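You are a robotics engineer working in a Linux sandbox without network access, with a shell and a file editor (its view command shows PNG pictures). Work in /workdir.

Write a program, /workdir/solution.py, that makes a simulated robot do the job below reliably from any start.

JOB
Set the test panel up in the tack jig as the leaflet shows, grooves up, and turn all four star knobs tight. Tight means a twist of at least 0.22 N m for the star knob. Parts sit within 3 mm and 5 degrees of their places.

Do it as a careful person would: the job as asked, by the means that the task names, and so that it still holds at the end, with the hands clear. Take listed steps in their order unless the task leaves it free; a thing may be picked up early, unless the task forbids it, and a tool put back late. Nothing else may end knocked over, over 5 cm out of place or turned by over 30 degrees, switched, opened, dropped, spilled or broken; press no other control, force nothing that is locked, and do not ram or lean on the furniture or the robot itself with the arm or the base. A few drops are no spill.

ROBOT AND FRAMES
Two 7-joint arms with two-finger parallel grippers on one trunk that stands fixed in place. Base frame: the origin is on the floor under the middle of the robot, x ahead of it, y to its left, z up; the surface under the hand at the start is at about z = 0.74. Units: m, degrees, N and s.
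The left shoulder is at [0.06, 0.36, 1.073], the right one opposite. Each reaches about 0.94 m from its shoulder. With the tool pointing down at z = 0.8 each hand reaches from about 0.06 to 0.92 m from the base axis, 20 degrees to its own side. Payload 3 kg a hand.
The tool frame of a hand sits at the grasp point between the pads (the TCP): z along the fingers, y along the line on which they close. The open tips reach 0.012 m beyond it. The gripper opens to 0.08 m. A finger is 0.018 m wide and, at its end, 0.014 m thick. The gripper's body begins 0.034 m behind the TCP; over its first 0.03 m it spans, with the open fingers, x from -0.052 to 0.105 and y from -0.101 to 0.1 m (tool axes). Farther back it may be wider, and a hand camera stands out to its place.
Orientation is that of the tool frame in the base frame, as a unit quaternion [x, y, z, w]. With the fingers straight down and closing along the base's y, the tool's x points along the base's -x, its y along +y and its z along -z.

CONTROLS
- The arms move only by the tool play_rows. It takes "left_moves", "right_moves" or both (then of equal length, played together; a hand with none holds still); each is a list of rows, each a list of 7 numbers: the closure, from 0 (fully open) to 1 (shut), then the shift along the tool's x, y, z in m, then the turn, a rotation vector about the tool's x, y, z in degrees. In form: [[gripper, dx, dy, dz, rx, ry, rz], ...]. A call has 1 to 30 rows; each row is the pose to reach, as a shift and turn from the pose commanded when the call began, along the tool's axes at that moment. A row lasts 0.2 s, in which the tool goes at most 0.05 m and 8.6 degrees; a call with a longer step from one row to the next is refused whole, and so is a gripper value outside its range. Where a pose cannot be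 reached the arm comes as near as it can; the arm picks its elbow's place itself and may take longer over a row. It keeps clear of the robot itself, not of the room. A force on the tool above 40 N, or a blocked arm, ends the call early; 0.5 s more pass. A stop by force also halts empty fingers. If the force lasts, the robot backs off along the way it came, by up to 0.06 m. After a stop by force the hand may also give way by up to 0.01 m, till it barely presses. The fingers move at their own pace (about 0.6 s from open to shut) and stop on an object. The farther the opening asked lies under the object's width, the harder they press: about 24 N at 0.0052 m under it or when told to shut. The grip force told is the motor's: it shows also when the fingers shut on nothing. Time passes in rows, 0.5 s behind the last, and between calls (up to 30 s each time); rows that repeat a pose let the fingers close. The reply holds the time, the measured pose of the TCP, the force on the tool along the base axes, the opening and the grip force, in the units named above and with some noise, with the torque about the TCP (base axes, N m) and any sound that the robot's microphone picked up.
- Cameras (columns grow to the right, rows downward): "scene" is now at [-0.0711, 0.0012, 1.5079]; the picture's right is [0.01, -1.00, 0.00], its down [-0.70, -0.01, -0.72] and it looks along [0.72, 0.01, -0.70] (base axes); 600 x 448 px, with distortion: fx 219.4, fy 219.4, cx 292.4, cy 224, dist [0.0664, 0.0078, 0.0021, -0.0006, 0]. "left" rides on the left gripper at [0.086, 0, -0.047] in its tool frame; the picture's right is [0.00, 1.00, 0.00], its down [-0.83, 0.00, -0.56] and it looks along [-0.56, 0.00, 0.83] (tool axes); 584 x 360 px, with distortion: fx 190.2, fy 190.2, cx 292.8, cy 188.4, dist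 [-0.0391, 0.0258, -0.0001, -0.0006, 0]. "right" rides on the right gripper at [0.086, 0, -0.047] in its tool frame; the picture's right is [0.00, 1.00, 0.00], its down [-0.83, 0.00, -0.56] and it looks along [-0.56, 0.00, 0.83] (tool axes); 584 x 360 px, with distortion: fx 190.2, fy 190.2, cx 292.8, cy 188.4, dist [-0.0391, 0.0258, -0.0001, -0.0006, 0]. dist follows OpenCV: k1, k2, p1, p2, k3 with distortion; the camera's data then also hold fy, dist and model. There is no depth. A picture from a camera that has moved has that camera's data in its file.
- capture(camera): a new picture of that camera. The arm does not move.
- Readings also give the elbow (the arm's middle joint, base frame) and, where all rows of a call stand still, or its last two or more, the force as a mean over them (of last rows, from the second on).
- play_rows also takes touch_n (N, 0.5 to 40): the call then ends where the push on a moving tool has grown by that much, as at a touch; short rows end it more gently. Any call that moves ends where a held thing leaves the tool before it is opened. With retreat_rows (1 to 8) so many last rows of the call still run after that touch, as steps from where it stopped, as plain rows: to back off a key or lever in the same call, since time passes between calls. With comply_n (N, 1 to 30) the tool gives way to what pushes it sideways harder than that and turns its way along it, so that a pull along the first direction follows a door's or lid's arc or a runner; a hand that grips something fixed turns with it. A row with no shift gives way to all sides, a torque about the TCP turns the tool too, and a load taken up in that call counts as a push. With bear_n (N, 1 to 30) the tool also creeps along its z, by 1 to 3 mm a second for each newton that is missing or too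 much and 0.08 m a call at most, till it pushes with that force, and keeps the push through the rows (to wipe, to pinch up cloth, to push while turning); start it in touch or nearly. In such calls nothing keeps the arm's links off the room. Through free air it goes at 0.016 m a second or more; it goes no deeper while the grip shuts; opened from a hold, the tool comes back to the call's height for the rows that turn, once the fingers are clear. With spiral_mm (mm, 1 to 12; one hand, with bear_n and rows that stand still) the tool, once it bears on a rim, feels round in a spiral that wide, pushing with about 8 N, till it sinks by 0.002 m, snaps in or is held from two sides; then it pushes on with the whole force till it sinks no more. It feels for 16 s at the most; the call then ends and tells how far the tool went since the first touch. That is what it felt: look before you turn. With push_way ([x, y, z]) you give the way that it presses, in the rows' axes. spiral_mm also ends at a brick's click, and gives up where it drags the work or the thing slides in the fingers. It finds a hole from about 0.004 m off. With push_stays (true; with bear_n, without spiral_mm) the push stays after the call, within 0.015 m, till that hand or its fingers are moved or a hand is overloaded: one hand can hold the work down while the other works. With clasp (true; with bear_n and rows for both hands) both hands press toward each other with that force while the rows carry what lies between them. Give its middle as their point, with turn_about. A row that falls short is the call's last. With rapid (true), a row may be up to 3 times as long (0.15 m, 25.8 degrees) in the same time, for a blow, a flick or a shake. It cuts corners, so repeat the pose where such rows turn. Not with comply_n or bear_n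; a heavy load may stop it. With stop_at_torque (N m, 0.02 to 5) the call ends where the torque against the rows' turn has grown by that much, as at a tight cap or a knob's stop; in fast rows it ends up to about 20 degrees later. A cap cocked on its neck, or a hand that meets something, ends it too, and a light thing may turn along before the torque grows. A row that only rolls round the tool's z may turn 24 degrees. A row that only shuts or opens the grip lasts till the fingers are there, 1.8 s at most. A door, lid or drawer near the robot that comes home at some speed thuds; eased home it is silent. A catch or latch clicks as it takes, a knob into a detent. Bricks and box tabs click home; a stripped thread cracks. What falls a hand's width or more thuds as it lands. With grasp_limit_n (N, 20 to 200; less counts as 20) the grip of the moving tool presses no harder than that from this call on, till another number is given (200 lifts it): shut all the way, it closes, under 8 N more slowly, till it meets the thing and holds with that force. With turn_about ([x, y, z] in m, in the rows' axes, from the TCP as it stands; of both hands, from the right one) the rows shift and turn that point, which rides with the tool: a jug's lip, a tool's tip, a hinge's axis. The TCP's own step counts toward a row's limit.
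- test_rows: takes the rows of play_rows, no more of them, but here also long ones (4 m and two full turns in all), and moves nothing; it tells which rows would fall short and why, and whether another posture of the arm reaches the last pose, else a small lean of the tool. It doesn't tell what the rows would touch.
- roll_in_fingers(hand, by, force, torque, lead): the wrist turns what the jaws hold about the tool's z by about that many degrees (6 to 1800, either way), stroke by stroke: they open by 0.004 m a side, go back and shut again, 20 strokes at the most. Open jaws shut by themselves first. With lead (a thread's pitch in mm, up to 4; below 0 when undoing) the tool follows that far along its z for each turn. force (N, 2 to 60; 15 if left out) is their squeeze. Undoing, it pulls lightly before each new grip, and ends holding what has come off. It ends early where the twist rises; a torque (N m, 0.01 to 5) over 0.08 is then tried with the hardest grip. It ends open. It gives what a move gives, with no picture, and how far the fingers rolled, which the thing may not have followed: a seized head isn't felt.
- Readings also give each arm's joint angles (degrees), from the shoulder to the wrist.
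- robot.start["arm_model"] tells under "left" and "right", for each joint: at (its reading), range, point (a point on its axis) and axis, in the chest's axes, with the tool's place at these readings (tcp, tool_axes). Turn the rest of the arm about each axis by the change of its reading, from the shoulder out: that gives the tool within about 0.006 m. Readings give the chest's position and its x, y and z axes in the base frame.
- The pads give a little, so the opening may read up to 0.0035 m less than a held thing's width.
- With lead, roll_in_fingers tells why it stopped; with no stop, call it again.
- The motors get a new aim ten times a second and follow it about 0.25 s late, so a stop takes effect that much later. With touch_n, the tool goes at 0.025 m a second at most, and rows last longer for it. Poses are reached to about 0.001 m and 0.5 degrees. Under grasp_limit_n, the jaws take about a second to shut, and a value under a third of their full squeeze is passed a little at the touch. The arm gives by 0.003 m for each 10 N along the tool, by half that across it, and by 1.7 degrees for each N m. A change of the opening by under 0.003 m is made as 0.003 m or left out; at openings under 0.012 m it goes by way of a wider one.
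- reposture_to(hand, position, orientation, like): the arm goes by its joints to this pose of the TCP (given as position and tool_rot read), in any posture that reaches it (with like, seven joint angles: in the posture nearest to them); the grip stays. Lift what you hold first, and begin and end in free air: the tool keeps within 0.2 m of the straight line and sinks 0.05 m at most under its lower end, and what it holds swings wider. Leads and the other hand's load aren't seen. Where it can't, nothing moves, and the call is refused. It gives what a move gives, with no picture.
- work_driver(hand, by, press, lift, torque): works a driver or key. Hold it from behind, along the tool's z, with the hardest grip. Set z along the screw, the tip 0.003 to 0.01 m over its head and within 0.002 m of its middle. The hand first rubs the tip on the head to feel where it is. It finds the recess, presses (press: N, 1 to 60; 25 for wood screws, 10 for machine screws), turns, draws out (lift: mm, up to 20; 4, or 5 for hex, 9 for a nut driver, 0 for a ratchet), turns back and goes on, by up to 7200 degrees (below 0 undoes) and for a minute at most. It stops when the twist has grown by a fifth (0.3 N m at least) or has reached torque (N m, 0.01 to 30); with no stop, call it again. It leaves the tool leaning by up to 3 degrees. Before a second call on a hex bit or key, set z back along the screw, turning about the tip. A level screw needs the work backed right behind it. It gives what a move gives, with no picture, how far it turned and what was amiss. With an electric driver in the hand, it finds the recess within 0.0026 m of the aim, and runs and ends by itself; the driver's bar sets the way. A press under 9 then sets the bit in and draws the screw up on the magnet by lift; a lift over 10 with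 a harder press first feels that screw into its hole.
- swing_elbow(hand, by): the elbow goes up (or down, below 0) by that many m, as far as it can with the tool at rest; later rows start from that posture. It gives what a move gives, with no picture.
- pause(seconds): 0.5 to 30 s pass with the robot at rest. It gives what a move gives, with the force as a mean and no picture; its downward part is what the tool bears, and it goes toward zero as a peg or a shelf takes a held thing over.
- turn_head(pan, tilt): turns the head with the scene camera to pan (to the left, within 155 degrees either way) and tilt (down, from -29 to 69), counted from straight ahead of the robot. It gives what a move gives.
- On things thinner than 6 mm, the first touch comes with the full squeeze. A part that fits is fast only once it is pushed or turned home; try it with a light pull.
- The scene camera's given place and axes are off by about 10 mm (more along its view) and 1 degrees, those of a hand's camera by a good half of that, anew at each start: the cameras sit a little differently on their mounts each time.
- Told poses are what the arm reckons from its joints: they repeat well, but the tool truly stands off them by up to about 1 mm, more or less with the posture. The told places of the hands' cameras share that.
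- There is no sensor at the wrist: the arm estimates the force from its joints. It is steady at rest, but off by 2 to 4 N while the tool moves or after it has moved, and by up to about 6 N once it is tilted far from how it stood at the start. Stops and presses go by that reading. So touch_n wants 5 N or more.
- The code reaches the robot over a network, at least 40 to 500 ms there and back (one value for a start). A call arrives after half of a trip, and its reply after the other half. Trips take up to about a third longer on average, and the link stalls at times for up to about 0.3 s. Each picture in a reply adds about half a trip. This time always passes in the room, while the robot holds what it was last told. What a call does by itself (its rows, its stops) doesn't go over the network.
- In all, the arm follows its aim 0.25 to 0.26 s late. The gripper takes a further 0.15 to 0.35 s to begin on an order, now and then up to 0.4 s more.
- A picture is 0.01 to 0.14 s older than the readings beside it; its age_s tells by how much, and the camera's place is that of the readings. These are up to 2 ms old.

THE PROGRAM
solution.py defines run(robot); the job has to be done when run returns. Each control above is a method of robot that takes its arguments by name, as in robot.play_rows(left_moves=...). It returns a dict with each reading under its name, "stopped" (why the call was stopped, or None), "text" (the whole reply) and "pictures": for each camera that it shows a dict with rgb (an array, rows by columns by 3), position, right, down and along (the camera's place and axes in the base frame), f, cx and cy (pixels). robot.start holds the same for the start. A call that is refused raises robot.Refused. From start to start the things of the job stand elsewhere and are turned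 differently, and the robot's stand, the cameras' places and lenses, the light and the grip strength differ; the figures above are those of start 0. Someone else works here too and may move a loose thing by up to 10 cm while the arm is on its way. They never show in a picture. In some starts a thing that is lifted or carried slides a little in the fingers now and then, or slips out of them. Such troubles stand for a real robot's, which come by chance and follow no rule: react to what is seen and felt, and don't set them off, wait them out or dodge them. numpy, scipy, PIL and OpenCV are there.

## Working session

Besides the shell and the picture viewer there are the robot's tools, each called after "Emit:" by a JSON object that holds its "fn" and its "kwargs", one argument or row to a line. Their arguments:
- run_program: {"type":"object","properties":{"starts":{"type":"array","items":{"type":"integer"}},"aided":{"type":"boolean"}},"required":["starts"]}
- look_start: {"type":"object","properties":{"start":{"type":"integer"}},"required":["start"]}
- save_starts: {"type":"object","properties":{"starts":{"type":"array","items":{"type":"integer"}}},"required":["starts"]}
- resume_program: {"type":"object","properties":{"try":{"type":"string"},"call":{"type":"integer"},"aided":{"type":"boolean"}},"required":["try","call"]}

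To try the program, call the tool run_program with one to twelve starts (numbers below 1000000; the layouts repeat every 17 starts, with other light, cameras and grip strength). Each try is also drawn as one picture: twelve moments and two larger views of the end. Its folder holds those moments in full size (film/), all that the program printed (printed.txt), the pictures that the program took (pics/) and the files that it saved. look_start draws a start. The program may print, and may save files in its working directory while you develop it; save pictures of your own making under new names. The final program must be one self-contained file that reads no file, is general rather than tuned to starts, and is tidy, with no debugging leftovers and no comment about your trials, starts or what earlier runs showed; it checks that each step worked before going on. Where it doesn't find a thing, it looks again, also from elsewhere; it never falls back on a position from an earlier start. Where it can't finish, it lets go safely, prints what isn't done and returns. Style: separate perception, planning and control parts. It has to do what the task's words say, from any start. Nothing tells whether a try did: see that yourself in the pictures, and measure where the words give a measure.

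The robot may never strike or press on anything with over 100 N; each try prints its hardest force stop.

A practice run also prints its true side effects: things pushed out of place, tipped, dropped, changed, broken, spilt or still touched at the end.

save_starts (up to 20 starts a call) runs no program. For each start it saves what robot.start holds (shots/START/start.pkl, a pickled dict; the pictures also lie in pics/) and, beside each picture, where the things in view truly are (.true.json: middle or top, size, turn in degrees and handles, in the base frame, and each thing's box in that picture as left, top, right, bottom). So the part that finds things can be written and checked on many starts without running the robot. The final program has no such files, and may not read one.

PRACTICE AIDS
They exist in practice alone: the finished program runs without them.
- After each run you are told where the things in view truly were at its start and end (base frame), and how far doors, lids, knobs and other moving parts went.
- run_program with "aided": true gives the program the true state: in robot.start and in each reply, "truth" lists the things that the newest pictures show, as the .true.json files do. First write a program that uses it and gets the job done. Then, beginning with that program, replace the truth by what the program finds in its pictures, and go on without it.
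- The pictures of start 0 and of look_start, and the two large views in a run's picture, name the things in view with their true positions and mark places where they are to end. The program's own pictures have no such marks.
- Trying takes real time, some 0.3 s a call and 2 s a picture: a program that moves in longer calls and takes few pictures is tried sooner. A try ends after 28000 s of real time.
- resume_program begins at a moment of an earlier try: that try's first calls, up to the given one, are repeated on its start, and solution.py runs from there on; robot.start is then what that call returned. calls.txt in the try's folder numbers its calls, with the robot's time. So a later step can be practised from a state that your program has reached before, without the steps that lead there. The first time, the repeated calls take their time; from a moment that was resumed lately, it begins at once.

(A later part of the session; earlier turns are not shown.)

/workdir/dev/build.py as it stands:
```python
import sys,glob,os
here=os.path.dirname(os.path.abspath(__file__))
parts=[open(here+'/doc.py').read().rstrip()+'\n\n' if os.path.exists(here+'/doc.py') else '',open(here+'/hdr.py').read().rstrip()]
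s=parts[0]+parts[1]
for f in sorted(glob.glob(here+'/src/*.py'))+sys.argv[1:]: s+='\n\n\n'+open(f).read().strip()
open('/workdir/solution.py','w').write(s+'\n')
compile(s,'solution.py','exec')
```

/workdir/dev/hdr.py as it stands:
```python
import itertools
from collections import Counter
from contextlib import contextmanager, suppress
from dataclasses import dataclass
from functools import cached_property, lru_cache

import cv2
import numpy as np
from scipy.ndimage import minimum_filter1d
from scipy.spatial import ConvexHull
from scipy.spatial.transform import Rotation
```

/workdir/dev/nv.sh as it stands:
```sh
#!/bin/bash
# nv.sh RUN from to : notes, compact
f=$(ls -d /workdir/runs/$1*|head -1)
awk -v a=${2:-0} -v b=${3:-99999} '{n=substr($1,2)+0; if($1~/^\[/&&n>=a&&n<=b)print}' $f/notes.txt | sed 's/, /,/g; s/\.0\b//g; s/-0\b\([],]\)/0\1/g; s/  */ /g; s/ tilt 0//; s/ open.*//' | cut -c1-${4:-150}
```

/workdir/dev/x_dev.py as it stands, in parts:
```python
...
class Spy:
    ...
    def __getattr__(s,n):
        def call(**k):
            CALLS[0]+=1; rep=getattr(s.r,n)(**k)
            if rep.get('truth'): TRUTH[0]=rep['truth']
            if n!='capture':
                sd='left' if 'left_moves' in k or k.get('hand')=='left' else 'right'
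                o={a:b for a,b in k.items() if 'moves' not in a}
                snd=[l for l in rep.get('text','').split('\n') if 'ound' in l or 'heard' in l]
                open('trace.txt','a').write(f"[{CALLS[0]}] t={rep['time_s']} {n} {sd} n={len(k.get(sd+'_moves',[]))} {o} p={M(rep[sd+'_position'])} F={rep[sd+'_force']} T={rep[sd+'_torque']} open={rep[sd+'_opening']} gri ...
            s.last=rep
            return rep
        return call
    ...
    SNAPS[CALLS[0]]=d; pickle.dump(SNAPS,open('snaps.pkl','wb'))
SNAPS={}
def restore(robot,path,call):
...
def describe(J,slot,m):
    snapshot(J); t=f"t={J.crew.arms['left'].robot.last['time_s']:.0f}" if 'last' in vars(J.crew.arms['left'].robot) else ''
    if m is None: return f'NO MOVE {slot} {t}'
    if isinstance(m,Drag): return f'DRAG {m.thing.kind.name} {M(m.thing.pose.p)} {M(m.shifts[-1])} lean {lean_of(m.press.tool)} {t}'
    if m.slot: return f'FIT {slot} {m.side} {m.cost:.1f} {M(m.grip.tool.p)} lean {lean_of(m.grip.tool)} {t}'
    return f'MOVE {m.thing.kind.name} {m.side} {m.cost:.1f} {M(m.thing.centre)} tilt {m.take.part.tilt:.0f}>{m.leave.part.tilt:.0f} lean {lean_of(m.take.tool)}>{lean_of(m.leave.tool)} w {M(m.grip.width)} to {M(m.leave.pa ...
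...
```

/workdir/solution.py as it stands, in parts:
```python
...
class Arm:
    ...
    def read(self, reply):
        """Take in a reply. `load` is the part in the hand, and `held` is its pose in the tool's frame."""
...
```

Emit:
{"fn": "run_program", "kwargs": {
  "starts": [17,18,19,20,21,22,23,24,25,26],
  "aided": true
}}

```text
start 17: the program ran to its end; ended at 72 s after 34 calls; force stops 0; side effects: none; picture: runs/016_start17/film.png
truly, at the start (base frame, m): stop pin middle [0.743, -0.17, 0.77], turned -82.0 degrees; stop pin middle [0.75, -0.221, 0.77], turned -82.0 degrees; stop pin middle [0.758, -0.273, 0.77], turned -82.0 degrees; stop pin middle [0.765, -0.324, 0.77], turned -82.0 degrees; backing bar middle [0.571, 0.332, 0.747], turned -81.0 degrees; sill plank middle [0.893, 0.319, 0.759], turned -104.0 degrees; clamp bar middle [0.82, -0.27, 0.746], turned -93.0 degrees; backing bar middle [0.618, 0.307, 0.747], turned -91.0 degrees; sill plank middle [0.677, 0.298, 0.759], turned 96.0 degrees; clamp bar middle [0.927, -0.268, 0.746], turned -84.0 degrees; middle plank middle [0.797, 0.366, 0.751], turned -94.0 degrees; run-off tab middle [0.591, -0.084, 0.758], turned -72.0 degrees; run-off tab middle [0.563, -0.179, 0.758], turned -92.0 degrees; run-off tab middle [0.587, -0.27, 0.758], turned -86.0 degrees; run-off tab middle [0.621, -0.331, 0.758], turned -94.0 degrees; star knob middle [0.642, -0.153, 0.753], turned -8.0 degrees
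truly, at the end (base frame, m): stop pin middle [0.743, -0.17, 0.77], turned -82.0 degrees; stop pin middle [0.75, -0.221, 0.77], turned -82.0 degrees; stop pin middle [0.758, -0.273, 0.77], turned -82.0 degrees; stop pin middle [0.765, -0.324, 0.77], turned -82.0 degrees; backing bar middle [0.571, 0.332, 0.747], turned -81.0 degrees; sill plank middle [0.893, 0.319, 0.759], turned -104.0 degrees; clamp bar middle [0.82, -0.27, 0.746], turned -93.0 degrees; backing bar middle [0.618, 0.307, 0.747], turned -91.0 degrees; sill plank middle [0.677, 0.298, 0.759], turned 96.0 degrees; clamp bar middle [0.927, -0.268, 0.746], turned -84.0 degrees; middle plank middle [0.797, 0.366, 0.751], turned -94.0 degrees; run-off tab middle [0.591, -0.084, 0.758], turned -72.0 degrees; run-off tab middle [0.563, -0.179, 0.758], turned -92.0 degrees; run-off tab middle [0.587, -0.27, 0.758], turned -86.0 degrees; run-off tab middle [0.621, -0.331, 0.758], turned -94.0 degrees; star knob middle [0.642, -0.153, 0.753], turned -8.0 degrees
KeyError: 'time_s'

start 18: the program ran to its end; ended at 71 s after 34 calls; force stops 0; side effects: none; picture: runs/016_start18/film.png
truly, at the start (base frame, m): stop pin middle [0.735, -0.222, 0.77], turned -81.0 degrees; stop pin middle [0.744, -0.273, 0.77], turned -81.0 degrees; stop pin middle [0.752, -0.324, 0.77], turned -81.0 degrees; stop pin middle [0.76, -0.376, 0.77], turned -81.0 degrees; backing bar middle [0.585, 0.33, 0.747], turned -96.0 degrees; sill plank middle [0.907, 0.375, 0.759], turned -103.0 degrees; clamp bar middle [0.832, -0.289, 0.746], turned -92.0 degrees; backing bar middle [0.633, 0.34, 0.747], turned -90.0 degrees; sill plank middle [0.691, 0.313, 0.759], turned 95.0 degrees; clamp bar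 middle [0.901, -0.299, 0.746], turned -80.0 degrees; middle plank middle [0.768, 0.3, 0.751], turned -88.0 degrees; run-off tab middle [0.605, -0.125, 0.758], turned -100.0 degrees; run-off tab middle [0.573, -0.201, 0.758], turned -106.0 degrees; run-off tab middle [0.623, -0.238, 0.758], turned -77.0 degrees; run-off tab middle [0.595, -0.362, 0.758], turned -97.0 degrees; star knob middle [0.572, -0.071, 0.753], turned 9.0 degrees
truly, at the end (base frame, m): stop pin middle [0.735, -0.222, 0.77], turned -81.0 degrees; stop pin middle [0.744, -0.273, 0.77], turned -81.0 degrees; stop pin middle [0.752, -0.324, 0.77], turned -81.0 degrees; stop pin middle [0.76, -0.376, 0.77], turned -81.0 degrees; backing bar middle [0.585, 0.33, 0.747], turned -96.0 degrees; sill plank middle [0.907, 0.375, 0.759], turned -103.0 degrees; clamp bar middle [0.832, -0.289, 0.746], turned -92.0 degrees; backing bar middle [0.633, 0.34, 0.747], turned -90.0 degrees; sill plank middle [0.691, 0.313, 0.759], turned 95.0 degrees; clamp bar middle [0.901, -0.299, 0.746], turned -80.0 degrees; middle plank middle [0.768, 0.3, 0.751], turned -88.0 degrees; run-off tab middle [0.605, -0.125, 0.758], turned -100.0 degrees; run-off tab middle [0.573, -0.201, 0.758], turned -106.0 degrees; run-off tab middle [0.623, -0.238, 0.758], turned -77.0 degrees; run-off tab middle [0.595, -0.362, 0.758], turned -97.0 degrees; star knob middle [0.572, -0.071, 0.753], turned 9.0 degrees
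KeyError: 'time_s'

start 19: the program ran to its end; ended at 82 s after 34 calls; force stops 0; side effects: none; picture: runs/016_start19/film.png
truly, at the start (base frame, m): stop pin middle [0.765, -0.187, 0.77], turned -85.0 degrees; stop pin middle [0.77, -0.239, 0.77], turned -85.0 degrees; stop pin middle [0.774, -0.291, 0.77], turned -85.0 degrees; stop pin middle [0.778, -0.343, 0.77], turned -85.0 degrees; backing bar middle [0.583, 0.382, 0.747], turned -85.0 degrees; sill plank middle [0.931, 0.276, 0.759], turned -90.0 degrees; clamp bar middle [0.833, -0.241, 0.746], turned -91.0 degrees; backing bar middle [0.636, 0.269, 0.747], turned -100.0 degrees; sill plank middle [0.712, 0.32, 0.759], turned 92.0 degrees; clamp bar middle [0.881, -0.284, 0.746], turned -92.0 degrees; middle plank middle [0.82, 0.334, 0.751], turned -114.0 degrees; run-off tab middle [0.594, -0.13, 0.758], turned -102.0 degrees; run-off tab middle [0.575, -0.226, 0.758], turned -82.0 degrees; run-off tab middle [0.605, -0.298, 0.758], turned -101.0 degrees; run-off tab middle [0.735, -0.427, 0.758], turned -99.0 degrees; star knob middle [0.593, -0.054, 0.753], turned -26.0 degrees
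truly, at the end (base frame, m): stop pin middle [0.765, -0.187, 0.77], turned -85.0 degrees; stop pin middle [0.77, -0.239, 0.77], turned -85.0 degrees; stop pin middle [0.774, -0.291, 0.77], turned -85.0 degrees; stop pin middle [0.778, -0.343, 0.77], turned -85.0 degrees; backing bar middle [0.583, 0.382, 0.747], turned -85.0 degrees; sill plank middle [0.931, 0.276, 0.759], turned -90.0 degrees; clamp bar middle [0.833, -0.241, 0.746], turned -91.0 degrees; backing bar middle [0.636, 0.269, 0.747], turned -100.0 degrees; sill plank middle [0.712, 0.32, 0.759], turned 92.0 degrees; clamp bar middle [0.881, -0.284, 0.746], turned -92.0 degrees; middle plank middle [0.82, 0.334, 0.751], turned -114.0 degrees; run-off tab middle [0.594, -0.13, 0.758], turned -102.0 degrees; run-off tab middle [0.575, -0.226, 0.758], turned -82.0 degrees; run-off tab middle [0.605, -0.298, 0.758], turned -101.0 degrees; run-off tab middle [0.735, -0.427, 0.758], turned -99.0 degrees; star knob middle [0.593, -0.054, 0.753], turned -26.0 degrees
KeyError: 'time_s'

start 20: the program ran to its end; ended at 71 s after 34 calls; force stops 0; side effects: none; picture: runs/016_start20/film.png
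truly, at the start (base frame, m): stop pin middle [0.766, -0.166, 0.77], turned -98.0 degrees; stop pin middle [0.758, -0.217, 0.77], turned -98.0 degrees; stop pin middle [0.75, -0.268, 0.77], turned -98.0 degrees; stop pin middle [0.743, -0.32, 0.77], turned -98.0 degrees; backing bar middle [0.578, 0.382, 0.747], turned -91.0 degrees; sill plank middle [0.908, 0.366, 0.759], turned -71.0 degrees; clamp bar middle [0.837, -0.245, 0.746], turned -85.0 degrees; backing bar middle [0.626, 0.324, 0.747], turned -90.0 degrees; sill plank middle [0.684, 0.289, 0.759], turned 92.0 degrees; clamp bar middle [0.906, -0.254, 0.746], turned -81.0 degrees; middle plank middle [0.787, 0.326, 0.751], turned -94.0 degrees; run-off tab middle [0.606, -0.169, 0.758], turned -94.0 degrees; run-off tab middle [0.617, -0.237, 0.758], turned -105.0 degrees; run-off tab middle [0.605, -0.308, 0.758], turned -66.0 degrees; run-off tab middle [0.713, -0.413, 0.758], turned -66.0 degrees; star knob middle [0.661, -0.158, 0.753], turned 6.0 degrees
truly, at the end (base frame, m): stop pin middle [0.766, -0.166, 0.77], turned -98.0 degrees; stop pin middle [0.758, -0.217, 0.77], turned -98.0 degrees; stop pin middle [0.75, -0.268, 0.77], turned -98.0 degrees; stop pin middle [0.743, -0.32, 0.77], turned -98.0 degrees; backing bar middle [0.578, 0.382, 0.747], turned -91.0 degrees; sill plank middle [0.908, 0.366, 0.759], turned -71.0 degrees; clamp bar middle [0.837, -0.245, 0.746], turned -85.0 degrees; backing bar middle [0.626, 0.324, 0.747], turned -90.0 degrees; sill plank middle [0.684, 0.289, 0.759], turned 92.0 degrees; clamp bar middle [0.906, -0.254, 0.746], turned -81.0 degrees; middle plank middle [0.787, 0.326, 0.751], turned -94.0 degrees; run-off tab middle [0.606, -0.169, 0.758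], turned -94.0 degrees; run-off tab middle [0.617, -0.237, 0.758], turned -105.0 degrees; run-off tab middle [0.605, -0.308, 0.758], turned -66.0 degrees; run-off tab middle [0.713, -0.413, 0.758], turned -66.0 degrees; star knob middle [0.661, -0.158, 0.753], turned 6.0 degrees
KeyError: 'time_s'

start 21: the program ran to its end; ended at 72 s after 34 calls; force stops 0; side effects: none; picture: runs/016_start21/film.png
truly, at the start (base frame, m): stop pin middle [0.746, -0.221, 0.77], turned -79.0 degrees; stop pin middle [0.756, -0.272, 0.77], turned -79.0 degrees; stop pin middle [0.766, -0.323, 0.77], turned -79.0 degrees; stop pin middle [0.776, -0.374, 0.77], turned -79.0 degrees; backing bar middle [0.588, 0.227, 0.747], turned -81.0 degrees; sill plank middle [0.91, 0.359, 0.759], turned -65.0 degrees; clamp bar middle [0.833, -0.274, 0.746], turned -87.0 degrees; backing bar middle [0.639, 0.363, 0.747], turned -91.0 degrees; sill plank middle [0.702, 0.331, 0.759], turned 99.0 degrees; clamp bar middle [0.884, -0.275, 0.746], turned -89.0 degrees; middle plank middle [0.789, 0.38, 0.751], turned -87.0 degrees; run-off tab middle [0.577, -0.099, 0.758], turned -124.0 degrees; run-off tab middle [0.569, -0.157, 0.758], turned -99.0 degrees; run-off tab middle [0.578, -0.222, 0.758], turned -78.0 degrees; run-off tab middle [0.583, -0.33, 0.758], turned -68.0 degrees; star knob middle [0.69, -0.138, 0.753], turned -16.0 degrees
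truly, at the end (base frame, m): stop pin middle [0.746, -0.221, 0.77], turned -79.0 degrees; stop pin middle [0.756, -0.272, 0.77], turned -79.0 degrees; stop pin middle [0.766, -0.323, 0.77], turned -79.0 degrees; stop pin middle [0.776, -0.374, 0.77], turned -79.0 degrees; backing bar middle [0.588, 0.227, 0.747], turned -81.0 degrees; sill plank middle [0.91, 0.359, 0.759], turned -65.0 degrees; clamp bar middle [0.833, -0.274, 0.746], turned -87.0 degrees; backing bar middle [0.639, 0.363, 0.747], turned -91.0 degrees; sill plank middle [0.702, 0.331, 0.759], turned 99.0 degrees; clamp bar middle [0.884, -0.275, 0.746], turned -89.0 degrees; middle plank middle [0.789, 0.38, 0.751], turned -87.0 degrees; run-off tab middle [0.577, -0.099, 0.758], turned -124.0 degrees; run-off tab middle [0.569, -0.157, 0.758], turned -99.0 degrees; run-off tab middle [0.578, -0.222, 0.758], turned -78.0 degrees; run-off tab middle [0.583, -0.33, 0.758], turned -68.0 degrees; star knob middle [0.69, -0.138, 0.753], turned -16.0 degrees
KeyError: 'time_s'

start 22: the program ran to its end; ended at 81 s after 34 calls; force stops 0; side effects: none; picture: runs/016_start22/film.png
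truly, at the start (base frame, m): stop pin middle [0.763, -0.164, 0.77], turned -97.0 degrees; stop pin middle [0.756, -0.216, 0.77], turned -97.0 degrees; stop pin middle [0.75, -0.267, 0.77], turned -97.0 degrees; stop pin middle [0.743, -0.319, 0.77], turned -97.0 degrees; backing bar middle [0.574, 0.374, 0.747], turned -80.0 degrees; sill plank middle [0.883, 0.335, 0.759], turned -81.0 degrees; clamp bar middle [0.841, -0.236, 0.746], turned -87.0 degrees; backing bar middle [0.64, 0.369, 0.747], turned -96.0 degrees; sill plank middle [0.703, 0.34, 0.759], turned 91.0 degrees; clamp bar middle [0.913, -0.196, 0.746], turned -101.0 degrees; middle plank middle [0.783, 0.291, 0.751], turned -97.0 degrees; run-off tab middle [0.614, -0.168, 0.758], turned -74.0 degrees; run-off tab middle [0.62, -0.233, 0.758], turned -101.0 degrees; run-off tab middle [0.622, -0.285, 0.758], turned -101.0 degrees; run-off tab middle [0.692, -0.424, 0.758], turned -60.0 degrees; star knob middle [0.595, -0.108, 0.753], turned 19.0 degrees
truly, at the end (base frame, m): stop pin middle [0.763, -0.164, 0.77], turned -97.0 degrees; stop pin middle [0.756, -0.216, 0.77], turned -97.0 degrees; stop pin middle [0.75, -0.267, 0.77], turned -97.0 degrees; stop pin middle [0.743, -0.319, 0.77], turned -97.0 degrees; backing bar middle [0.574, 0.374, 0.747], turned -80.0 degrees; sill plank middle [0.883, 0.335, 0.759], turned -81.0 degrees; clamp bar middle [0.841, -0.236, 0.746], turned -87.0 degrees; backing bar middle [0.64, 0.369, 0.747], turned -96.0 degrees; sill plank middle [0.703, 0.34, 0.759], turned 91.0 degrees; clamp bar middle [0.913, -0.196, 0.746], turned -101.0 degrees; middle plank middle [0.783, 0.291, 0.751], turned -97.0 degrees; run-off tab middle [0.614, -0.168,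 0.758], turned -74.0 degrees; run-off tab middle [0.62, -0.233, 0.758], turned -101.0 degrees; run-off tab middle [0.622, -0.285, 0.758], turned -101.0 degrees; run-off tab middle [0.692, -0.424, 0.758], turned -60.0 degrees; star knob middle [0.595, -0.108, 0.753], turned 19.0 degrees
KeyError: 'time_s'

start 23: the program ran to its end; ended at 62 s after 34 calls; force stops 0; side effects: none; picture: runs/016_start23/film.png
truly, at the start (base frame, m): stop pin middle [0.73, -0.201, 0.77], turned -89.0 degrees; stop pin middle [0.731, -0.253, 0.77], turned -89.0 degrees; stop pin middle [0.732, -0.305, 0.77], turned -89.0 degrees; stop pin middle [0.732, -0.357, 0.77], turned -89.0 degrees; backing bar middle [0.578, 0.357, 0.747], turned -99.0 degrees; sill plank middle [0.894, 0.337, 0.759], turned -87.0 degrees; clamp bar middle [0.813, -0.282, 0.746], turned -86.0 degrees; backing bar middle [0.643, 0.375, 0.747], turned -95.0 degrees; sill plank middle [0.7, 0.336, 0.759], turned 89.0 degrees; clamp bar middle [0.917, -0.218, 0.746], turned -76.0 degrees; middle plank middle [0.801, 0.37, 0.751], turned -105.0 degrees; run-off tab middle [0.575, -0.058, 0.758], turned -93.0 degrees; run-off tab middle [0.736, -0.144, 0.758], turned -86.0 degrees; run-off tab middle [0.591, -0.203, 0.758], turned -97.0 degrees; run-off tab middle [0.578, -0.382, 0.758], turned -103.0 degrees; star knob middle [0.593, -0.114, 0.753], turned -5.0 degrees
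truly, at the end (base frame, m): stop pin middle [0.73, -0.201, 0.77], turned -89.0 degrees; stop pin middle [0.731, -0.253, 0.77], turned -89.0 degrees; stop pin middle [0.732, -0.305, 0.77], turned -89.0 degrees; stop pin middle [0.732, -0.357, 0.77], turned -89.0 degrees; backing bar middle [0.578, 0.357, 0.747], turned -99.0 degrees; sill plank middle [0.894, 0.337, 0.759], turned -87.0 degrees; clamp bar middle [0.813, -0.282, 0.746], turned -86.0 degrees; backing bar middle [0.643, 0.375, 0.747], turned -95.0 degrees; sill plank middle [0.7, 0.336, 0.759], turned 89.0 degrees; clamp bar middle [0.917, -0.218, 0.746], turned -76.0 degrees; middle plank middle [0.801, 0.37, 0.751], turned -105.0 degrees; run-off tab middle [0.575, -0.058, 0.758], turned -93.0 degrees; run-off tab middle [0.736, -0.144, 0.758], turned -86.0 degrees; run-off tab middle [0.591, -0.203, 0.758], turned -97.0 degrees; run-off tab middle [0.578, -0.382, 0.758], turned -103.0 degrees; star knob middle [0.593, -0.114, 0.753], turned -5.0 degrees
KeyError: 'time_s'

start 24: the program ran to its end; ended at 69 s after 34 calls; force stops 0; side effects: none; picture: runs/016_start24/film.png
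truly, at the start (base frame, m): stop pin middle [0.743, -0.161, 0.77], turned -85.0 degrees; stop pin middle [0.748, -0.213, 0.77], turned -85.0 degrees; stop pin middle [0.753, -0.265, 0.77], turned -85.0 degrees; stop pin middle [0.758, -0.317, 0.77], turned -85.0 degrees; backing bar middle [0.586, 0.31, 0.747], turned -96.0 degrees; sill plank middle [0.921, 0.27, 0.759], turned -86.0 degrees; clamp bar middle [0.829, -0.267, 0.746], turned -91.0 degrees; backing bar middle [0.642, 0.316, 0.747], turned -95.0 degrees; sill plank middle [0.711, 0.339, 0.759], turned 86.0 degrees; clamp bar middle [0.89, -0.145, 0.746], turned -95.0 degrees; middle plank middle [0.806, 0.362, 0.751], turned -99.0 degrees; run-off tab middle [0.576, -0.145, 0.758], turned -114.0 degrees; run-off tab middle [0.624, -0.218, 0.758], turned -95.0 degrees; run-off tab middle [0.577, -0.278, 0.758], turned -55.0 degrees; run-off tab middle [0.583, -0.375, 0.758], turned -87.0 degrees; star knob middle [0.594, -0.047, 0.753], turned -28.0 degrees
truly, at the end (base frame, m): stop pin middle [0.743, -0.161, 0.77], turned -85.0 degrees; stop pin middle [0.748, -0.213, 0.77], turned -85.0 degrees; stop pin middle [0.753, -0.265, 0.77], turned -85.0 degrees; stop pin middle [0.758, -0.317, 0.77], turned -85.0 degrees; backing bar middle [0.586, 0.31, 0.747], turned -96.0 degrees; sill plank middle [0.921, 0.27, 0.759], turned -86.0 degrees; clamp bar middle [0.829, -0.267, 0.746], turned -91.0 degrees; backing bar middle [0.642, 0.316, 0.747], turned -95.0 degrees; sill plank middle [0.711, 0.339, 0.759], turned 86.0 degrees; clamp bar middle [0.89, -0.145, 0.746], turned -95.0 degrees; middle plank middle [0.806, 0.362, 0.751], turned -99.0 degrees; run-off tab middle [0.576, -0.145, 0.758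], turned -114.0 degrees; run-off tab middle [0.624, -0.218, 0.758], turned -95.0 degrees; run-off tab middle [0.577, -0.278, 0.758], turned -55.0 degrees; run-off tab middle [0.583, -0.375, 0.758], turned -87.0 degrees; star knob middle [0.594, -0.047, 0.753], turned -28.0 degrees
KeyError: 'time_s'

start 25: the program ran to its end; ended at 71 s after 34 calls; force stops 0; side effects: none; picture: runs/016_start25/film.png
truly, at the start (base frame, m): stop pin middle [0.76, -0.2, 0.77], turned -94.0 degrees; stop pin middle [0.756, -0.252, 0.77], turned -94.0 degrees; stop pin middle [0.753, -0.304, 0.77], turned -94.0 degrees; stop pin middle [0.75, -0.356, 0.77], turned -94.0 degrees; backing bar middle [0.56, 0.3, 0.747], turned -92.0 degrees; sill plank middle [0.925, 0.267, 0.759], turned -90.0 degrees; clamp bar middle [0.817, -0.24, 0.746], turned -90.0 degrees; backing bar middle [0.617, 0.292, 0.747], turned -86.0 degrees; sill plank middle [0.687, 0.365, 0.759], turned 84.0 degrees; clamp bar middle [0.915, -0.234, 0.746], turned -81.0 degrees; middle plank middle [0.815, 0.376, 0.751], turned -99.0 degrees; run-off tab middle [0.59, -0.038, 0.758], turned -92.0 degrees; run-off tab middle [0.585, -0.24, 0.758], turned -58.0 degrees; run-off tab middle [0.61, -0.294, 0.758], turned -91.0 degrees; run-off tab middle [0.616, -0.41, 0.758], turned -80.0 degrees; star knob middle [0.64, -0.153, 0.753], turned 15.0 degrees
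truly, at the end (base frame, m): stop pin middle [0.76, -0.2, 0.77], turned -94.0 degrees; stop pin middle [0.756, -0.252, 0.77], turned -94.0 degrees; stop pin middle [0.753, -0.304, 0.77], turned -94.0 degrees; stop pin middle [0.75, -0.356, 0.77], turned -94.0 degrees; backing bar middle [0.56, 0.3, 0.747], turned -92.0 degrees; sill plank middle [0.925, 0.267, 0.759], turned -90.0 degrees; clamp bar middle [0.817, -0.24, 0.746], turned -90.0 degrees; backing bar middle [0.617, 0.292, 0.747], turned -86.0 degrees; sill plank middle [0.687, 0.365, 0.759], turned 84.0 degrees; clamp bar middle [0.915, -0.234, 0.746], turned -81.0 degrees; middle plank middle [0.815, 0.376, 0.751], turned -99.0 degrees; run-off tab middle [0.59, -0.038, 0.758], turned -92.0 degrees; run-off tab middle [0.585, -0.24, 0.758], turned -58.0 degrees; run-off tab middle [0.61, -0.294, 0.758], turned -91.0 degrees; run-off tab middle [0.616, -0.41, 0.758], turned -80.0 degrees; star knob middle [0.64, -0.153, 0.753], turned 15.0 degrees
KeyError: 'time_s'

start 26: the program ran to its end; ended at 63 s after 34 calls; force stops 0; side effects: none; picture: runs/016_start26/film.png
truly, at the start (base frame, m): stop pin middle [0.739, -0.194, 0.77], turned -81.0 degrees; stop pin middle [0.747, -0.245, 0.77], turned -81.0 degrees; stop pin middle [0.754, -0.297, 0.77], turned -81.0 degrees; stop pin middle [0.762, -0.348, 0.77], turned -81.0 degrees; backing bar middle [0.557, 0.351, 0.747], turned -89.0 degrees; sill plank middle [0.898, 0.295, 0.759], turned -104.0 degrees; clamp bar middle [0.835, -0.262, 0.746], turned -90.0 degrees; backing bar middle [0.612, 0.297, 0.747], turned -91.0 degrees; sill plank middle [0.702, 0.368, 0.759], turned 97.0 degrees; clamp bar middle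 [0.912, -0.148, 0.746], turned -100.0 degrees; middle plank middle [0.794, 0.308, 0.751], turned -89.0 degrees; run-off tab middle [0.617, -0.15, 0.758], turned -93.0 degrees; run-off tab middle [0.567, -0.173, 0.758], turned -72.0 degrees; run-off tab middle [0.574, -0.286, 0.758], turned -62.0 degrees; run-off tab middle [0.607, -0.4, 0.758], turned -68.0 degrees; star knob middle [0.678, -0.166, 0.753], turned 6.0 degrees
truly, at the end (base frame, m): stop pin middle [0.739, -0.194, 0.77], turned -81.0 degrees; stop pin middle [0.747, -0.245, 0.77], turned -81.0 degrees; stop pin middle [0.754, -0.297, 0.77], turned -81.0 degrees; stop pin middle [0.762, -0.348, 0.77], turned -81.0 degrees; backing bar middle [0.557, 0.351, 0.747], turned -89.0 degrees; sill plank middle [0.898, 0.295, 0.759], turned -104.0 degrees; clamp bar middle [0.835, -0.262, 0.746], turned -90.0 degrees; backing bar middle [0.612, 0.297, 0.747], turned -91.0 degrees; sill plank middle [0.702, 0.368, 0.759], turned 97.0 degrees; clamp bar middle [0.912, -0.148, 0.746], turned -100.0 degrees; middle plank middle [0.794, 0.308, 0.751], turned -89.0 degrees; run-off tab middle [0.617, -0.15, 0.758], turned -93.0 degrees; run-off tab middle [0.567, -0.173, 0.758], turned -72.0 degrees; run-off tab middle [0.574, -0.286, 0.758], turned -62.0 degrees; run-off tab middle [0.607, -0.4, 0.758], turned -68.0 degrees; star knob middle [0.678, -0.166, 0.753], turned 6.0 degrees
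KeyError: 'time_s'
```

```bash
cd /workdir/dev; python - <<'EOF'
p='x_dev.py'; s=open(p).read()
s=s.replace("            s.last=rep\n","            if 'time_s' in rep: CLOCK[0]=rep['time_s']\n")
s=s.replace("""t=f"t={J.crew.arms['left'].robot.last['time_s']:.0f}" if 'last' in vars(J.crew.arms['left'].robot) else ''""","t=f't={CLOCK[0]:.0f}'")
s=s.replace("SNAPS={}","SNAPS={}; CLOCK=[0]")
open(p,'w').write(s)
EOF
python build.py x_dev.py; python -m pyflakes /workdir/solution.py 2>&1 | head
```

```text
python3.13: No module named pyflakes
```

Emit:
{"fn": "run_program", "kwargs": {
  "starts": [17,18,19],
  "aided": true
}}

```text
start 17: the program ran to its end; ended at 1740 s after 649 calls; force stops 0; side effects: none; picture: runs/017_start17/film.png
truly, at the start (base frame, m): stop pin middle [0.743, -0.17, 0.77], turned -82.0 degrees; stop pin middle [0.75, -0.221, 0.77], turned -82.0 degrees; stop pin middle [0.758, -0.273, 0.77], turned -82.0 degrees; stop pin middle [0.765, -0.324, 0.77], turned -82.0 degrees; backing bar middle [0.571, 0.332, 0.747], turned -81.0 degrees; sill plank middle [0.893, 0.319, 0.759], turned -104.0 degrees; clamp bar middle [0.82, -0.27, 0.746], turned -93.0 degrees; backing bar middle [0.618, 0.307, 0.747], turned -91.0 degrees; sill plank middle [0.677, 0.298, 0.759], turned 96.0 degrees; clamp bar middle [0.927, -0.268, 0.746], turned -84.0 degrees; middle plank middle [0.797, 0.366, 0.751], turned -94.0 degrees; run-off tab middle [0.591, -0.084, 0.758], turned -72.0 degrees; run-off tab middle [0.563, -0.179, 0.758], turned -92.0 degrees; run-off tab middle [0.587, -0.27, 0.758], turned -86.0 degrees; run-off tab middle [0.621, -0.331, 0.758], turned -94.0 degrees; star knob middle [0.642, -0.153, 0.753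], turned -8.0 degrees
truly, at the end (base frame, m): stop pin middle [0.67, 0.1, 0.768], turned 39.0 degrees; stop pin middle [0.67, 0.0, 0.768], turned 55.0 degrees; sill plank middle [0.803, 0.05, 0.794], turned -90.0 degrees; clamp bar middle [0.69, 0.381, 0.746], turned -90.0 degrees; sill plank middle [0.708, 0.051, 0.794], turned 90.0 degrees; clamp bar middle [0.927, -0.268, 0.746], turned -84.0 degrees; middle plank middle [0.755, 0.05, 0.786], turned 90.0 degrees; run-off tab middle [0.777, 0.146, 0.778], turned -90.0 degrees; run-off tab middle [0.733, 0.146, 0.778], turned -90.0 degrees; run-off tab middle [0.777, -0.045, 0.778], turned 90.0 degrees; run-off tab middle [0.733, -0.045, 0.778], turned -90.0 degrees; star knob middle [0.642, -0.153, 0.753], turned -8.0 degrees; star knob middle [0.675, -0.208, 0.753], turned -1.0 degrees; star knob middle [0.645, -0.268, 0.753], turned 2.0 degrees; star knob middle [0.747, -0.414, 0.753], turned -30.0 degrees
Setback: the run-off tab slipped out of the fingers
Setback: the fingers didn't get down beside the middle plank
Setback: the sill plank slipped out of the fingers
Setback: the clamp bar isn't between the pads as it should be
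Giving up: the far clamp bar couldn't be fitted
Not done: the far clamp bar isn't fitted; the near clamp bar isn't fitted; the far left star knob isn't fitted; the near left star knob isn't fitted; the far right star knob isn't fitted; the near right star knob isn't fitted; the far left star knob isn't tight; the near left star knob isn't tight; the far right star knob isn't tight; the near right star knob isn't tight

start 18: the program ran to its end; ended at 701 s after 260 calls; force stops 0; side effects: none; picture: runs/017_start18/film.png
truly, at the start (base frame, m): stop pin middle [0.735, -0.222, 0.77], turned -81.0 degrees; stop pin middle [0.744, -0.273, 0.77], turned -81.0 degrees; stop pin middle [0.752, -0.324, 0.77], turned -81.0 degrees; stop pin middle [0.76, -0.376, 0.77], turned -81.0 degrees; backing bar middle [0.585, 0.33, 0.747], turned -96.0 degrees; sill plank middle [0.907, 0.375, 0.759], turned -103.0 degrees; clamp bar middle [0.832, -0.289, 0.746], turned -92.0 degrees; backing bar middle [0.633, 0.34, 0.747], turned -90.0 degrees; sill plank middle [0.691, 0.313, 0.759], turned 95.0 degrees; clamp bar middle [0.901, -0.299, 0.746], turned -80.0 degrees; middle plank middle [0.768, 0.3, 0.751], turned -88.0 degrees; run-off tab middle [0.605, -0.125, 0.758], turned -100.0 degrees; run-off tab middle [0.573, -0.201, 0.758], turned -106.0 degrees; run-off tab middle [0.623, -0.238, 0.758], turned -77.0 degrees; run-off tab middle [0.595, -0.362, 0.758], turned -97.0 degrees; star knob middle [0.572, -0.071, 0.753], turned 9.0 degrees
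truly, at the end (base frame, m): stop pin middle [0.735, -0.222, 0.77], turned -81.0 degrees; stop pin middle [0.744, -0.273, 0.77], turned -81.0 degrees; stop pin middle [0.752, -0.324, 0.77], turned -81.0 degrees; stop pin middle [0.76, -0.376, 0.77], turned -81.0 degrees; sill plank middle [0.907, 0.375, 0.759], turned -103.0 degrees; clamp bar middle [0.832, -0.289, 0.746], turned -92.0 degrees; sill plank middle [0.707, 0.05, 0.794], turned 90.0 degrees; clamp bar middle [0.901, -0.299, 0.746], turned -80.0 degrees; middle plank middle [0.754, 0.05, 0.786], turned 90.0 degrees; run-off tab middle [0.777, 0.146, 0.778], turned 90.0 degrees; run-off tab middle [0.733, 0.146, 0.778], turned 90.0 degrees; run-off tab middle [0.777, -0.045, 0.778], turned 90.0 degrees; run-off tab middle [0.733, -0.046, 0.778], turned -90.0 degrees; star knob middle [0.572, -0.071, 0.753], turned 9.0 degrees; star knob middle [0.647, -0.18, 0.753], turned -8.0 degrees; star knob middle [0.655, -0.301, 0.753], turned -24.0 degrees
Setback: the backing bar isn't between the pads as it should be
Giving up: the far sill plank couldn't be fitted
Not done: the far sill plank isn't fitted; the far left stop pin isn't fitted; the near left stop pin isn't fitted; the far right stop pin isn't fitted; the near right stop pin isn't fitted; the far clamp bar isn't fitted; the near clamp bar isn't fitted; the far left star knob isn't fitted; the near left star knob isn't fitted; the far right star knob isn't fitted; the near right star knob isn't fitted; the far left star knob isn't tight; the near left star knob isn't tight; the far right star knob isn't tight; the near right star knob isn't tight

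start 19: the program ran to its end; ended at 2211 s after 595 calls; force stops 0; side effects: none; picture: runs/017_start19/film.png
truly, at the start (base frame, m): stop pin middle [0.765, -0.187, 0.77], turned -85.0 degrees; stop pin middle [0.77, -0.239, 0.77], turned -85.0 degrees; stop pin middle [0.774, -0.291, 0.77], turned -85.0 degrees; stop pin middle [0.778, -0.343, 0.77], turned -85.0 degrees; backing bar middle [0.583, 0.382, 0.747], turned -85.0 degrees; sill plank middle [0.931, 0.276, 0.759], turned -90.0 degrees; clamp bar middle [0.833, -0.241, 0.746], turned -91.0 degrees; backing bar middle [0.636, 0.269, 0.747], turned -100.0 degrees; sill plank middle [0.712, 0.32, 0.759], turned 92.0 degrees; clamp bar middle [0.881, -0.284, 0.746], turned -92.0 degrees; middle plank middle [0.82, 0.334, 0.751], turned -114.0 degrees; run-off tab middle [0.594, -0.13, 0.758], turned -102.0 degrees; run-off tab middle [0.575, -0.226, 0.758], turned -82.0 degrees; run-off tab middle [0.605, -0.298, 0.758], turned -101.0 degrees; run-off tab middle [0.735, -0.427, 0.758], turned -99.0 degrees; star knob middle [0.593, -0.054, 0.753], turned -26.0 degrees
truly, at the end (base frame, m): stop pin middle [0.84, 0.1, 0.768], turned -118.0 degrees; stop pin middle [0.84, 0.0, 0.768], turned 25.0 degrees; stop pin middle [0.671, 0.0, 0.768], turned 39.0 degrees; stop pin middle [0.671, 0.1, 0.768], turned 44.0 degrees; sill plank middle [0.803, 0.05, 0.794], turned -90.0 degrees; clamp bar middle [0.816, 0.049, 0.819], turned 90.0 degrees; sill plank middle [0.708, 0.05, 0.794], turned 90.0 degrees; clamp bar middle [0.693, 0.05, 0.819], turned -90.0 degrees; middle plank middle [0.756, 0.05, 0.786], turned -90.0 degrees; run-off tab middle [0.777, 0.146, 0.778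], turned 90.0 degrees; run-off tab middle [0.733, 0.146, 0.778], turned 90.0 degrees; run-off tab middle [0.733, -0.046, 0.778], turned -90.0 degrees; run-off tab middle [0.777, -0.046, 0.778], turned 90.0 degrees; star knob middle [0.816, 0.15, 0.838], turned -143.0 degrees; star knob middle [0.694, 0.15, 0.838], turned -73.0 degrees; star knob middle [0.816, -0.05, 0.838], turned -60.0 degrees
Setback: the backing bar isn't between the pads as it should be
The panel is set up and all four knobs are tight.
```

```bash
cd /workdir/dev; ./nv.sh 017_start17 0 9999 140 | grep -v " sight\|  lower\| held\| sits\|  slide\|  grip\|review" | head -90
```

```text
[34] FIT the far backing bar left 0.5 [0,0.7,15.9] lean 10 t=72
[41] grip 0 0.17 0.17
[45] slide [0. 0.4 0. 0. ] 0.25
[47] lower [0.1,0.2,-1.4] [-0.2 0.5 -3.3]
[50] DRAG backing bar [617.6,307.4,738.7] [-24,0.3,0] lean 0 t=125
[57] dragged 0.64 [-4.6,1,0] [0,0,-0.1]
[57] FIT the near backing bar left 0.1 [0,0.7,15.9] lean 10 t=143
[63] grip 0 0.24 0.24
[67] slide [0. 0.4 0. 0. ] 0.25
[69] lower [0.6,-0.4,-1.2] [ 0.4 -0.8 -0.5]
[72] FIT the far left run-off tab left 0.1 [0.6,0,35.4] lean 10 t=174
[78] grip -0.5 0.36 0.36
[81] slide [-1.5 0.4 0. 0. ] 0.25
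[83] lower [-0.2,0.2,2.4] [-0.5 0.8 -1.7]
[84] firm [-0.5,0.2,-1.3] [-1.7 1.1 3.6]
[87] FIT the near left run-off tab left 0 [0.6,0,35.4] lean 10 t=207
[94] grip -2 0.36 0.36
[97] SETBACK the run-off tab slipped out of the fingers
[106] search run-off tab [645.3,-21.6,822.2] at [617.4,-46.9,757.2] 0 0.56 true [0.6,-0.1,0.8] yaw 0.1
[106] FIT the near left run-off tab left 0 [0.6,0,35.4] lean 10 t=258
[114] grip -1.5 0.28 0.28
[117] slide [-1.5 0. 0. 0. ] 0.16
[119] lower [-0.3,-0.4,-0.7] [ 1.2 0.5 -0.2]
[122] FIT the far right run-off tab right 0.1 [0.6,0,35.4] lean 10 t=306
[129] grip -0.5 0.3 0.3
[133] slide [-1.5 0.8 0. 0. ] 0.19
[135] lower [0,0.1,-0.1] [-1.1 -0.7 1.8]
[138] FIT the near right run-off tab right 0.1 [0.6,0,35.4] lean 10 t=344
[145] grip -1.5 0.42 0.42
[149] slide [-1.5 0.4 0. 0. ] 0.21
[151] lower [-0.1,0.2,-0.3] [ 0. -0.4 0.4]
[154] FIT the middle plank left 0.1 [0,0.8,15.9] lean 10 t=379
[155] SHORT [-1.4,2.1,2.6] 1
[164] SETBACK the fingers didn't get down beside the middle plank
[172] search middle plank [796.8,366.6,749.7] at [755.9,326.8,749.7] 0 0.5 true [0.1,-0.8,1.3] yaw 0.1
[180] closer [756.3,326.4,749.7] 0 0.57 true [-0.3,-0.4,1.3] yaw 0
[180] FIT the middle plank left 0.2 [0,0.8,15.9] lean 10 t=453
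[187] grip 1.8 0.35 0.35
[191] slide [-1.5 0.8 0. 0. ] 0.14
[193] lower [0.3,-0.2,-1.3] [-1. 3. 3.4]
[196] FIT the near sill plank left 0 [14,0.6,37.4] lean 10 t=508
[202] grip 0 0.37 0.37
[206] slide [-0.5 0.4 0. 0. ] 0.07
[208] lower [-0.5,0,-0.6] [-0.7 2.1 -1.9]
[210] slide [0.8,0.1,-0.6] [-0.4 1.7 -2.8]
[213] DRAG sill plank [893.4,319,738.7] [-77.2,-10.8,0] lean 24 t=546
[220] dragged 0.75 [-3.7,0.2,0] [0,0,0.1]
[220] FIT the far sill plank left 1.8 [14,1,38] lean 16 t=564
[227] grip 0 0.35 0.35
[230] SETBACK the sill plank slipped out of the fingers
[238] search sill plank [816,268.8,832.5] at [819.4,292.6,757.7] 0 0.59 true [-0.4,-0.6,1.3] yaw -0.4
[238] FIT the far sill plank left 1.9 [14,1,38] lean 16 t=608
[245] grip 0 0.38 0.38
[248] slide [-1.5 0.4 0. 0. ] 0.21
[250] lower [0.7,0.1,-1] [-0.1 1.7 -1.4]
[252] slide [0.1,-0.3,-1.1] [0.1 2. 3.7]
[255] FIT the far left stop pin left 9.3 [-1.1,0,57.6] lean 24 t=662
[263] grip -1.3 0.28 0.28
[268] slide [-2. -0.8 0. 0. ] 0.25
[270] lower [0.3,-0.1,-1.6] [-2. 0.7 0.1]
[273] FIT the near left stop pin right 1.5 [0.5,0,48.1] lean 8 t=705
[281] grip -1.3 0.34 0.34
[286] slide [-0.5 -0.4 0. 0. ] 0.3
[288] lower [0.1,-0.5,-1.2] [ 1. -1. -0.1]
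[291] FIT the far right stop pin right 9 [-1.1,0,57.6] lean 24 t=752
[297] grip 0 0.28 0.28
[302] slide [0. 0. 0. 0.] 0.31
[304] lower [-0.2,0,-1.4] [-0.8 -1.2 -1.1]
[307] FIT the near right stop pin right 1.5 [0.5,0,48.1] lean 8 t=790
[313] grip -1.3 0.37 0.37
[318] slide [-1. 0.8 0. 0. ] 0.39
[320] lower [0.6,-0.2,-1.7] [-1.3 0.6 -0.2]
[323] MOVE clamp bar right 0.4 [819.3,-269.5,744.7]>0 lean 16>16 w 22 to [554.8,50.3,738.7] t=829
[329] grip 42.5 0.48 0.48
[333] slide [-0.5 0.4 0. 0. ] 0.56
[334] set down 0.1
[336] FIT the far clamp bar left 1.3 [0,1.3,16] lean 16 t=864
[343] grip 52.5 0.41 0.26
[346] SETBACK the clamp bar isn't between the pads as it should be
[354] search clamp bar [555,51.2,744.7] at [555.4,51.1,744.7] 180 0.45 true [-0.4,-0.1,1.3] yaw -90
[354] MOVE clamp bar left 2.3 [555.4,51.1,744.7] tilt 180>180 lean 0>0 w 22 to [689.9,380.2,750.7] t=910
[360] grip 12.5 0.28 0.27
[364] slide [ 0. 0.4 -2. 0. ] 0.39
[365] set down -0
[375] search clamp bar [691.1,380.8,744.7] at [691.1,380.8,744.7] 180 0.58 true [-1.1,-1.8,1.3] yaw 0
[375] MOVE clamp bar left 2.3 [691.1,380.8,744.7] tilt 180>180 lean 0>0 w 22 to [689.9,380.2,750.7] t=974
[382] grip -60 0.14 0.1
[385] slide [0. 0.8 2. 0. ] 0.4
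[386] set down 0
[396] search clamp bar [691.1,379.7,744.7] at [691.1,379.7,744.7] 180 0.58 true [-0.1,0.3,1.3] yaw 0
```

```bash
cd /workdir/dev; ./nv.sh 017_start18 34 75 140;  ./nv.sh 017_start18 175 9999 140 | grep -v review | head -20; grep -h "  grip" /workdir/runs/017*/notes.txt | awk '{printf "%s %s %s; ", $3,$4,$5}'
```

```text
[34] FIT the far backing bar left 0.4 [0,0.7,15.9] lean 10 t=70
[37] sight 0.69 [-0.5,0.3,0] [0,0,0.2] true [0.2,-0.1,0.2] yaw 0.4
[41] grip -51 0.15 -0.04
[44] SETBACK the backing bar isn't between the pads as it should be
[52] review backing bar 0.62 [0.7,-0.3,0] [0,0,-0.1]
[52] review sill plank 0.77 [-0.3,0.6,0] [0,0,0]
[52] review middle plank 0.75 [0.5,-0.6,0] [0,0,-0.1]
[52] search backing bar [585.1,330,746.8] at [578.8,279.6,746.8] 0 0.4 true [0.2,0.4,0.2] yaw 0.7
[60] review backing bar 0.7 [0.3,-0.1,0] [0,0,0.1]
[60] review sill plank 0.82 [-0.3,0.4,0] [0,0,0]
[60] closer [579.1,279.5,746.7] 180 0.48 true [-0.1,0.5,0.3] yaw -2.4
[60] MOVE backing bar left 1.4 [579.1,279.5,746.7] tilt 180>180 lean 0>0 w 18 to [766.2,499.7,754.2] t=155
[66] grip 0 0.41 0.41
[69] slide [2.5 0.8 1. 0. ] 0.32
[69] held [-0.6,0.8,2.2] [0,0,0] true [-0.7,1.1,2.6] yaw 24.9 tilt 1
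[70] set down -2.3
[176] grip -1 0.42 0.42
[180] slide [0. 0. 0. 0.] 0.2
[180] held [0,0,0] [0,0,0] true [-0.3,-0.3,1.2] yaw -0.2
[182] lower [0.5,0.7,0] [ 0.8 -1.5 -0.7]
[185] sits the far right run-off tab 1 0.84 [-0.2,0.4,0] [0,0,0] true [0,1,-0.5] yaw 0
[185] FIT the near right run-off tab right 0.1 [0.6,0,35.4] lean 10 t=473
[188] sight 0.81 [0.2,0.2,0] [0,0,0.5] true [0.7,0.4,0.3] yaw 0.2
[192] grip -1 0.33 0.33
[196] slide [-1. 0.8 0. 0. ] 0.13
[196] held [0,0,0] [0,0,0] true [1,-0.3,0.4] yaw 0.1
[198] lower [0.2,-0.2,0.6] [-0.3 0.1 0.4]
[201] sits the near right run-off tab 1 0.89 [0.6,0.2,0] [0,0,0] true [0,0,-0.5] yaw 0
[201] FIT the middle plank left 0.8 [0,0.8,15.9] lean 10 t=507
[204] sight 0.69 [-0.6,0.6,0] [0,0,0] true [-0.3,0.6,0.7] yaw 0.1
[208] grip 0 0.58 0.58
[213] slide [-0.5 0.8 -3. 0. ] 0.17
[213] held [1,0.7,0.2] [0,0,0] true [0.1,-0.2,0.8] yaw 0.1
[215] lower [-0.2,0,-0.3] [ 0.8 0.6 -0.2]
[218] sits the middle plank 1 0.64 [-0.8,0.5,0] [0,0,0.3] true [-1,0,0] yaw 0
[218] FIT the near sill plank left 0 [14,0.6,37.4] lean 10 t=554
0.0 0.17 0.17; 0.0 0.24 0.24; -0.5 0.36 0.36; -2.0 0.36 0.36; -1.5 0.28 0.28; -0.5 0.3 0.3; -1.5 0.42 0.42; 1.8 0.35 0.35; 0.0 0.37 0.37; 0.0 0.35 0.35; 0.0 0.38 0.38; -1.3 0.28 0.28; -1.3 0.34 0.34; 0.0 0.28 0.28; -1.3 0.37 0.37; 42.5 0.48 0.48; 52.5 0.41 0.26; 12.5 0.28 0.27; -60.0 0.14 0.1; -65.0 0.1 0.06; 7.5 0.14 0.13; -60.0 0.14 0.1; -60.0 0.15 0.11; -60.0 0.12 0.1; 12.5 0.15 0.13; -87.5 0.13 0.06; 20.0 0.13 0.11; -87.5 0.13 0.1; -62.5 0.15 0.13; 5.0 0.19 0.16; 22.5 0.21 0.19; -51.0 0.15 -0.04; 0.0 0.41 0.41; 0.0 0.34 0.34; 0.0 0.45 0.45; 0.0 0.37 0.37; -1.5 0.32 0.32; -1.0 0.28 0.28; -1.0 0.42 0.42; -1.0 0.33 0.33; 0.0 0.58 0.58; 0.0 0.52 0.52; -23.8 0.22 0.15; -10.2 0.19 0.17; -11.9 0.2 0.12; 0.0 0.33 0.33; -0.5 0.32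 0.32; -1.0 0.35 0.35; -1.0 0.38 0.38; -9.0 0.31 0.31; 0.0 0.26 0.26; 0.0 0.15 0.15; -1.3 0.38 0.38; -0.4 0.19 0.19; -1.3 0.38 0.38; -0.4 0.31 0.31; -1.7 0.33 0.33; 0.0 0.53 0.53; 0.0 0.51 0.51; 0.0 0.51 0.51; -1.2 0.23 0.23; -1.8 0.32 0.32; -1.2 0.35 0.35; -3.0 0.28 0.28; 
```

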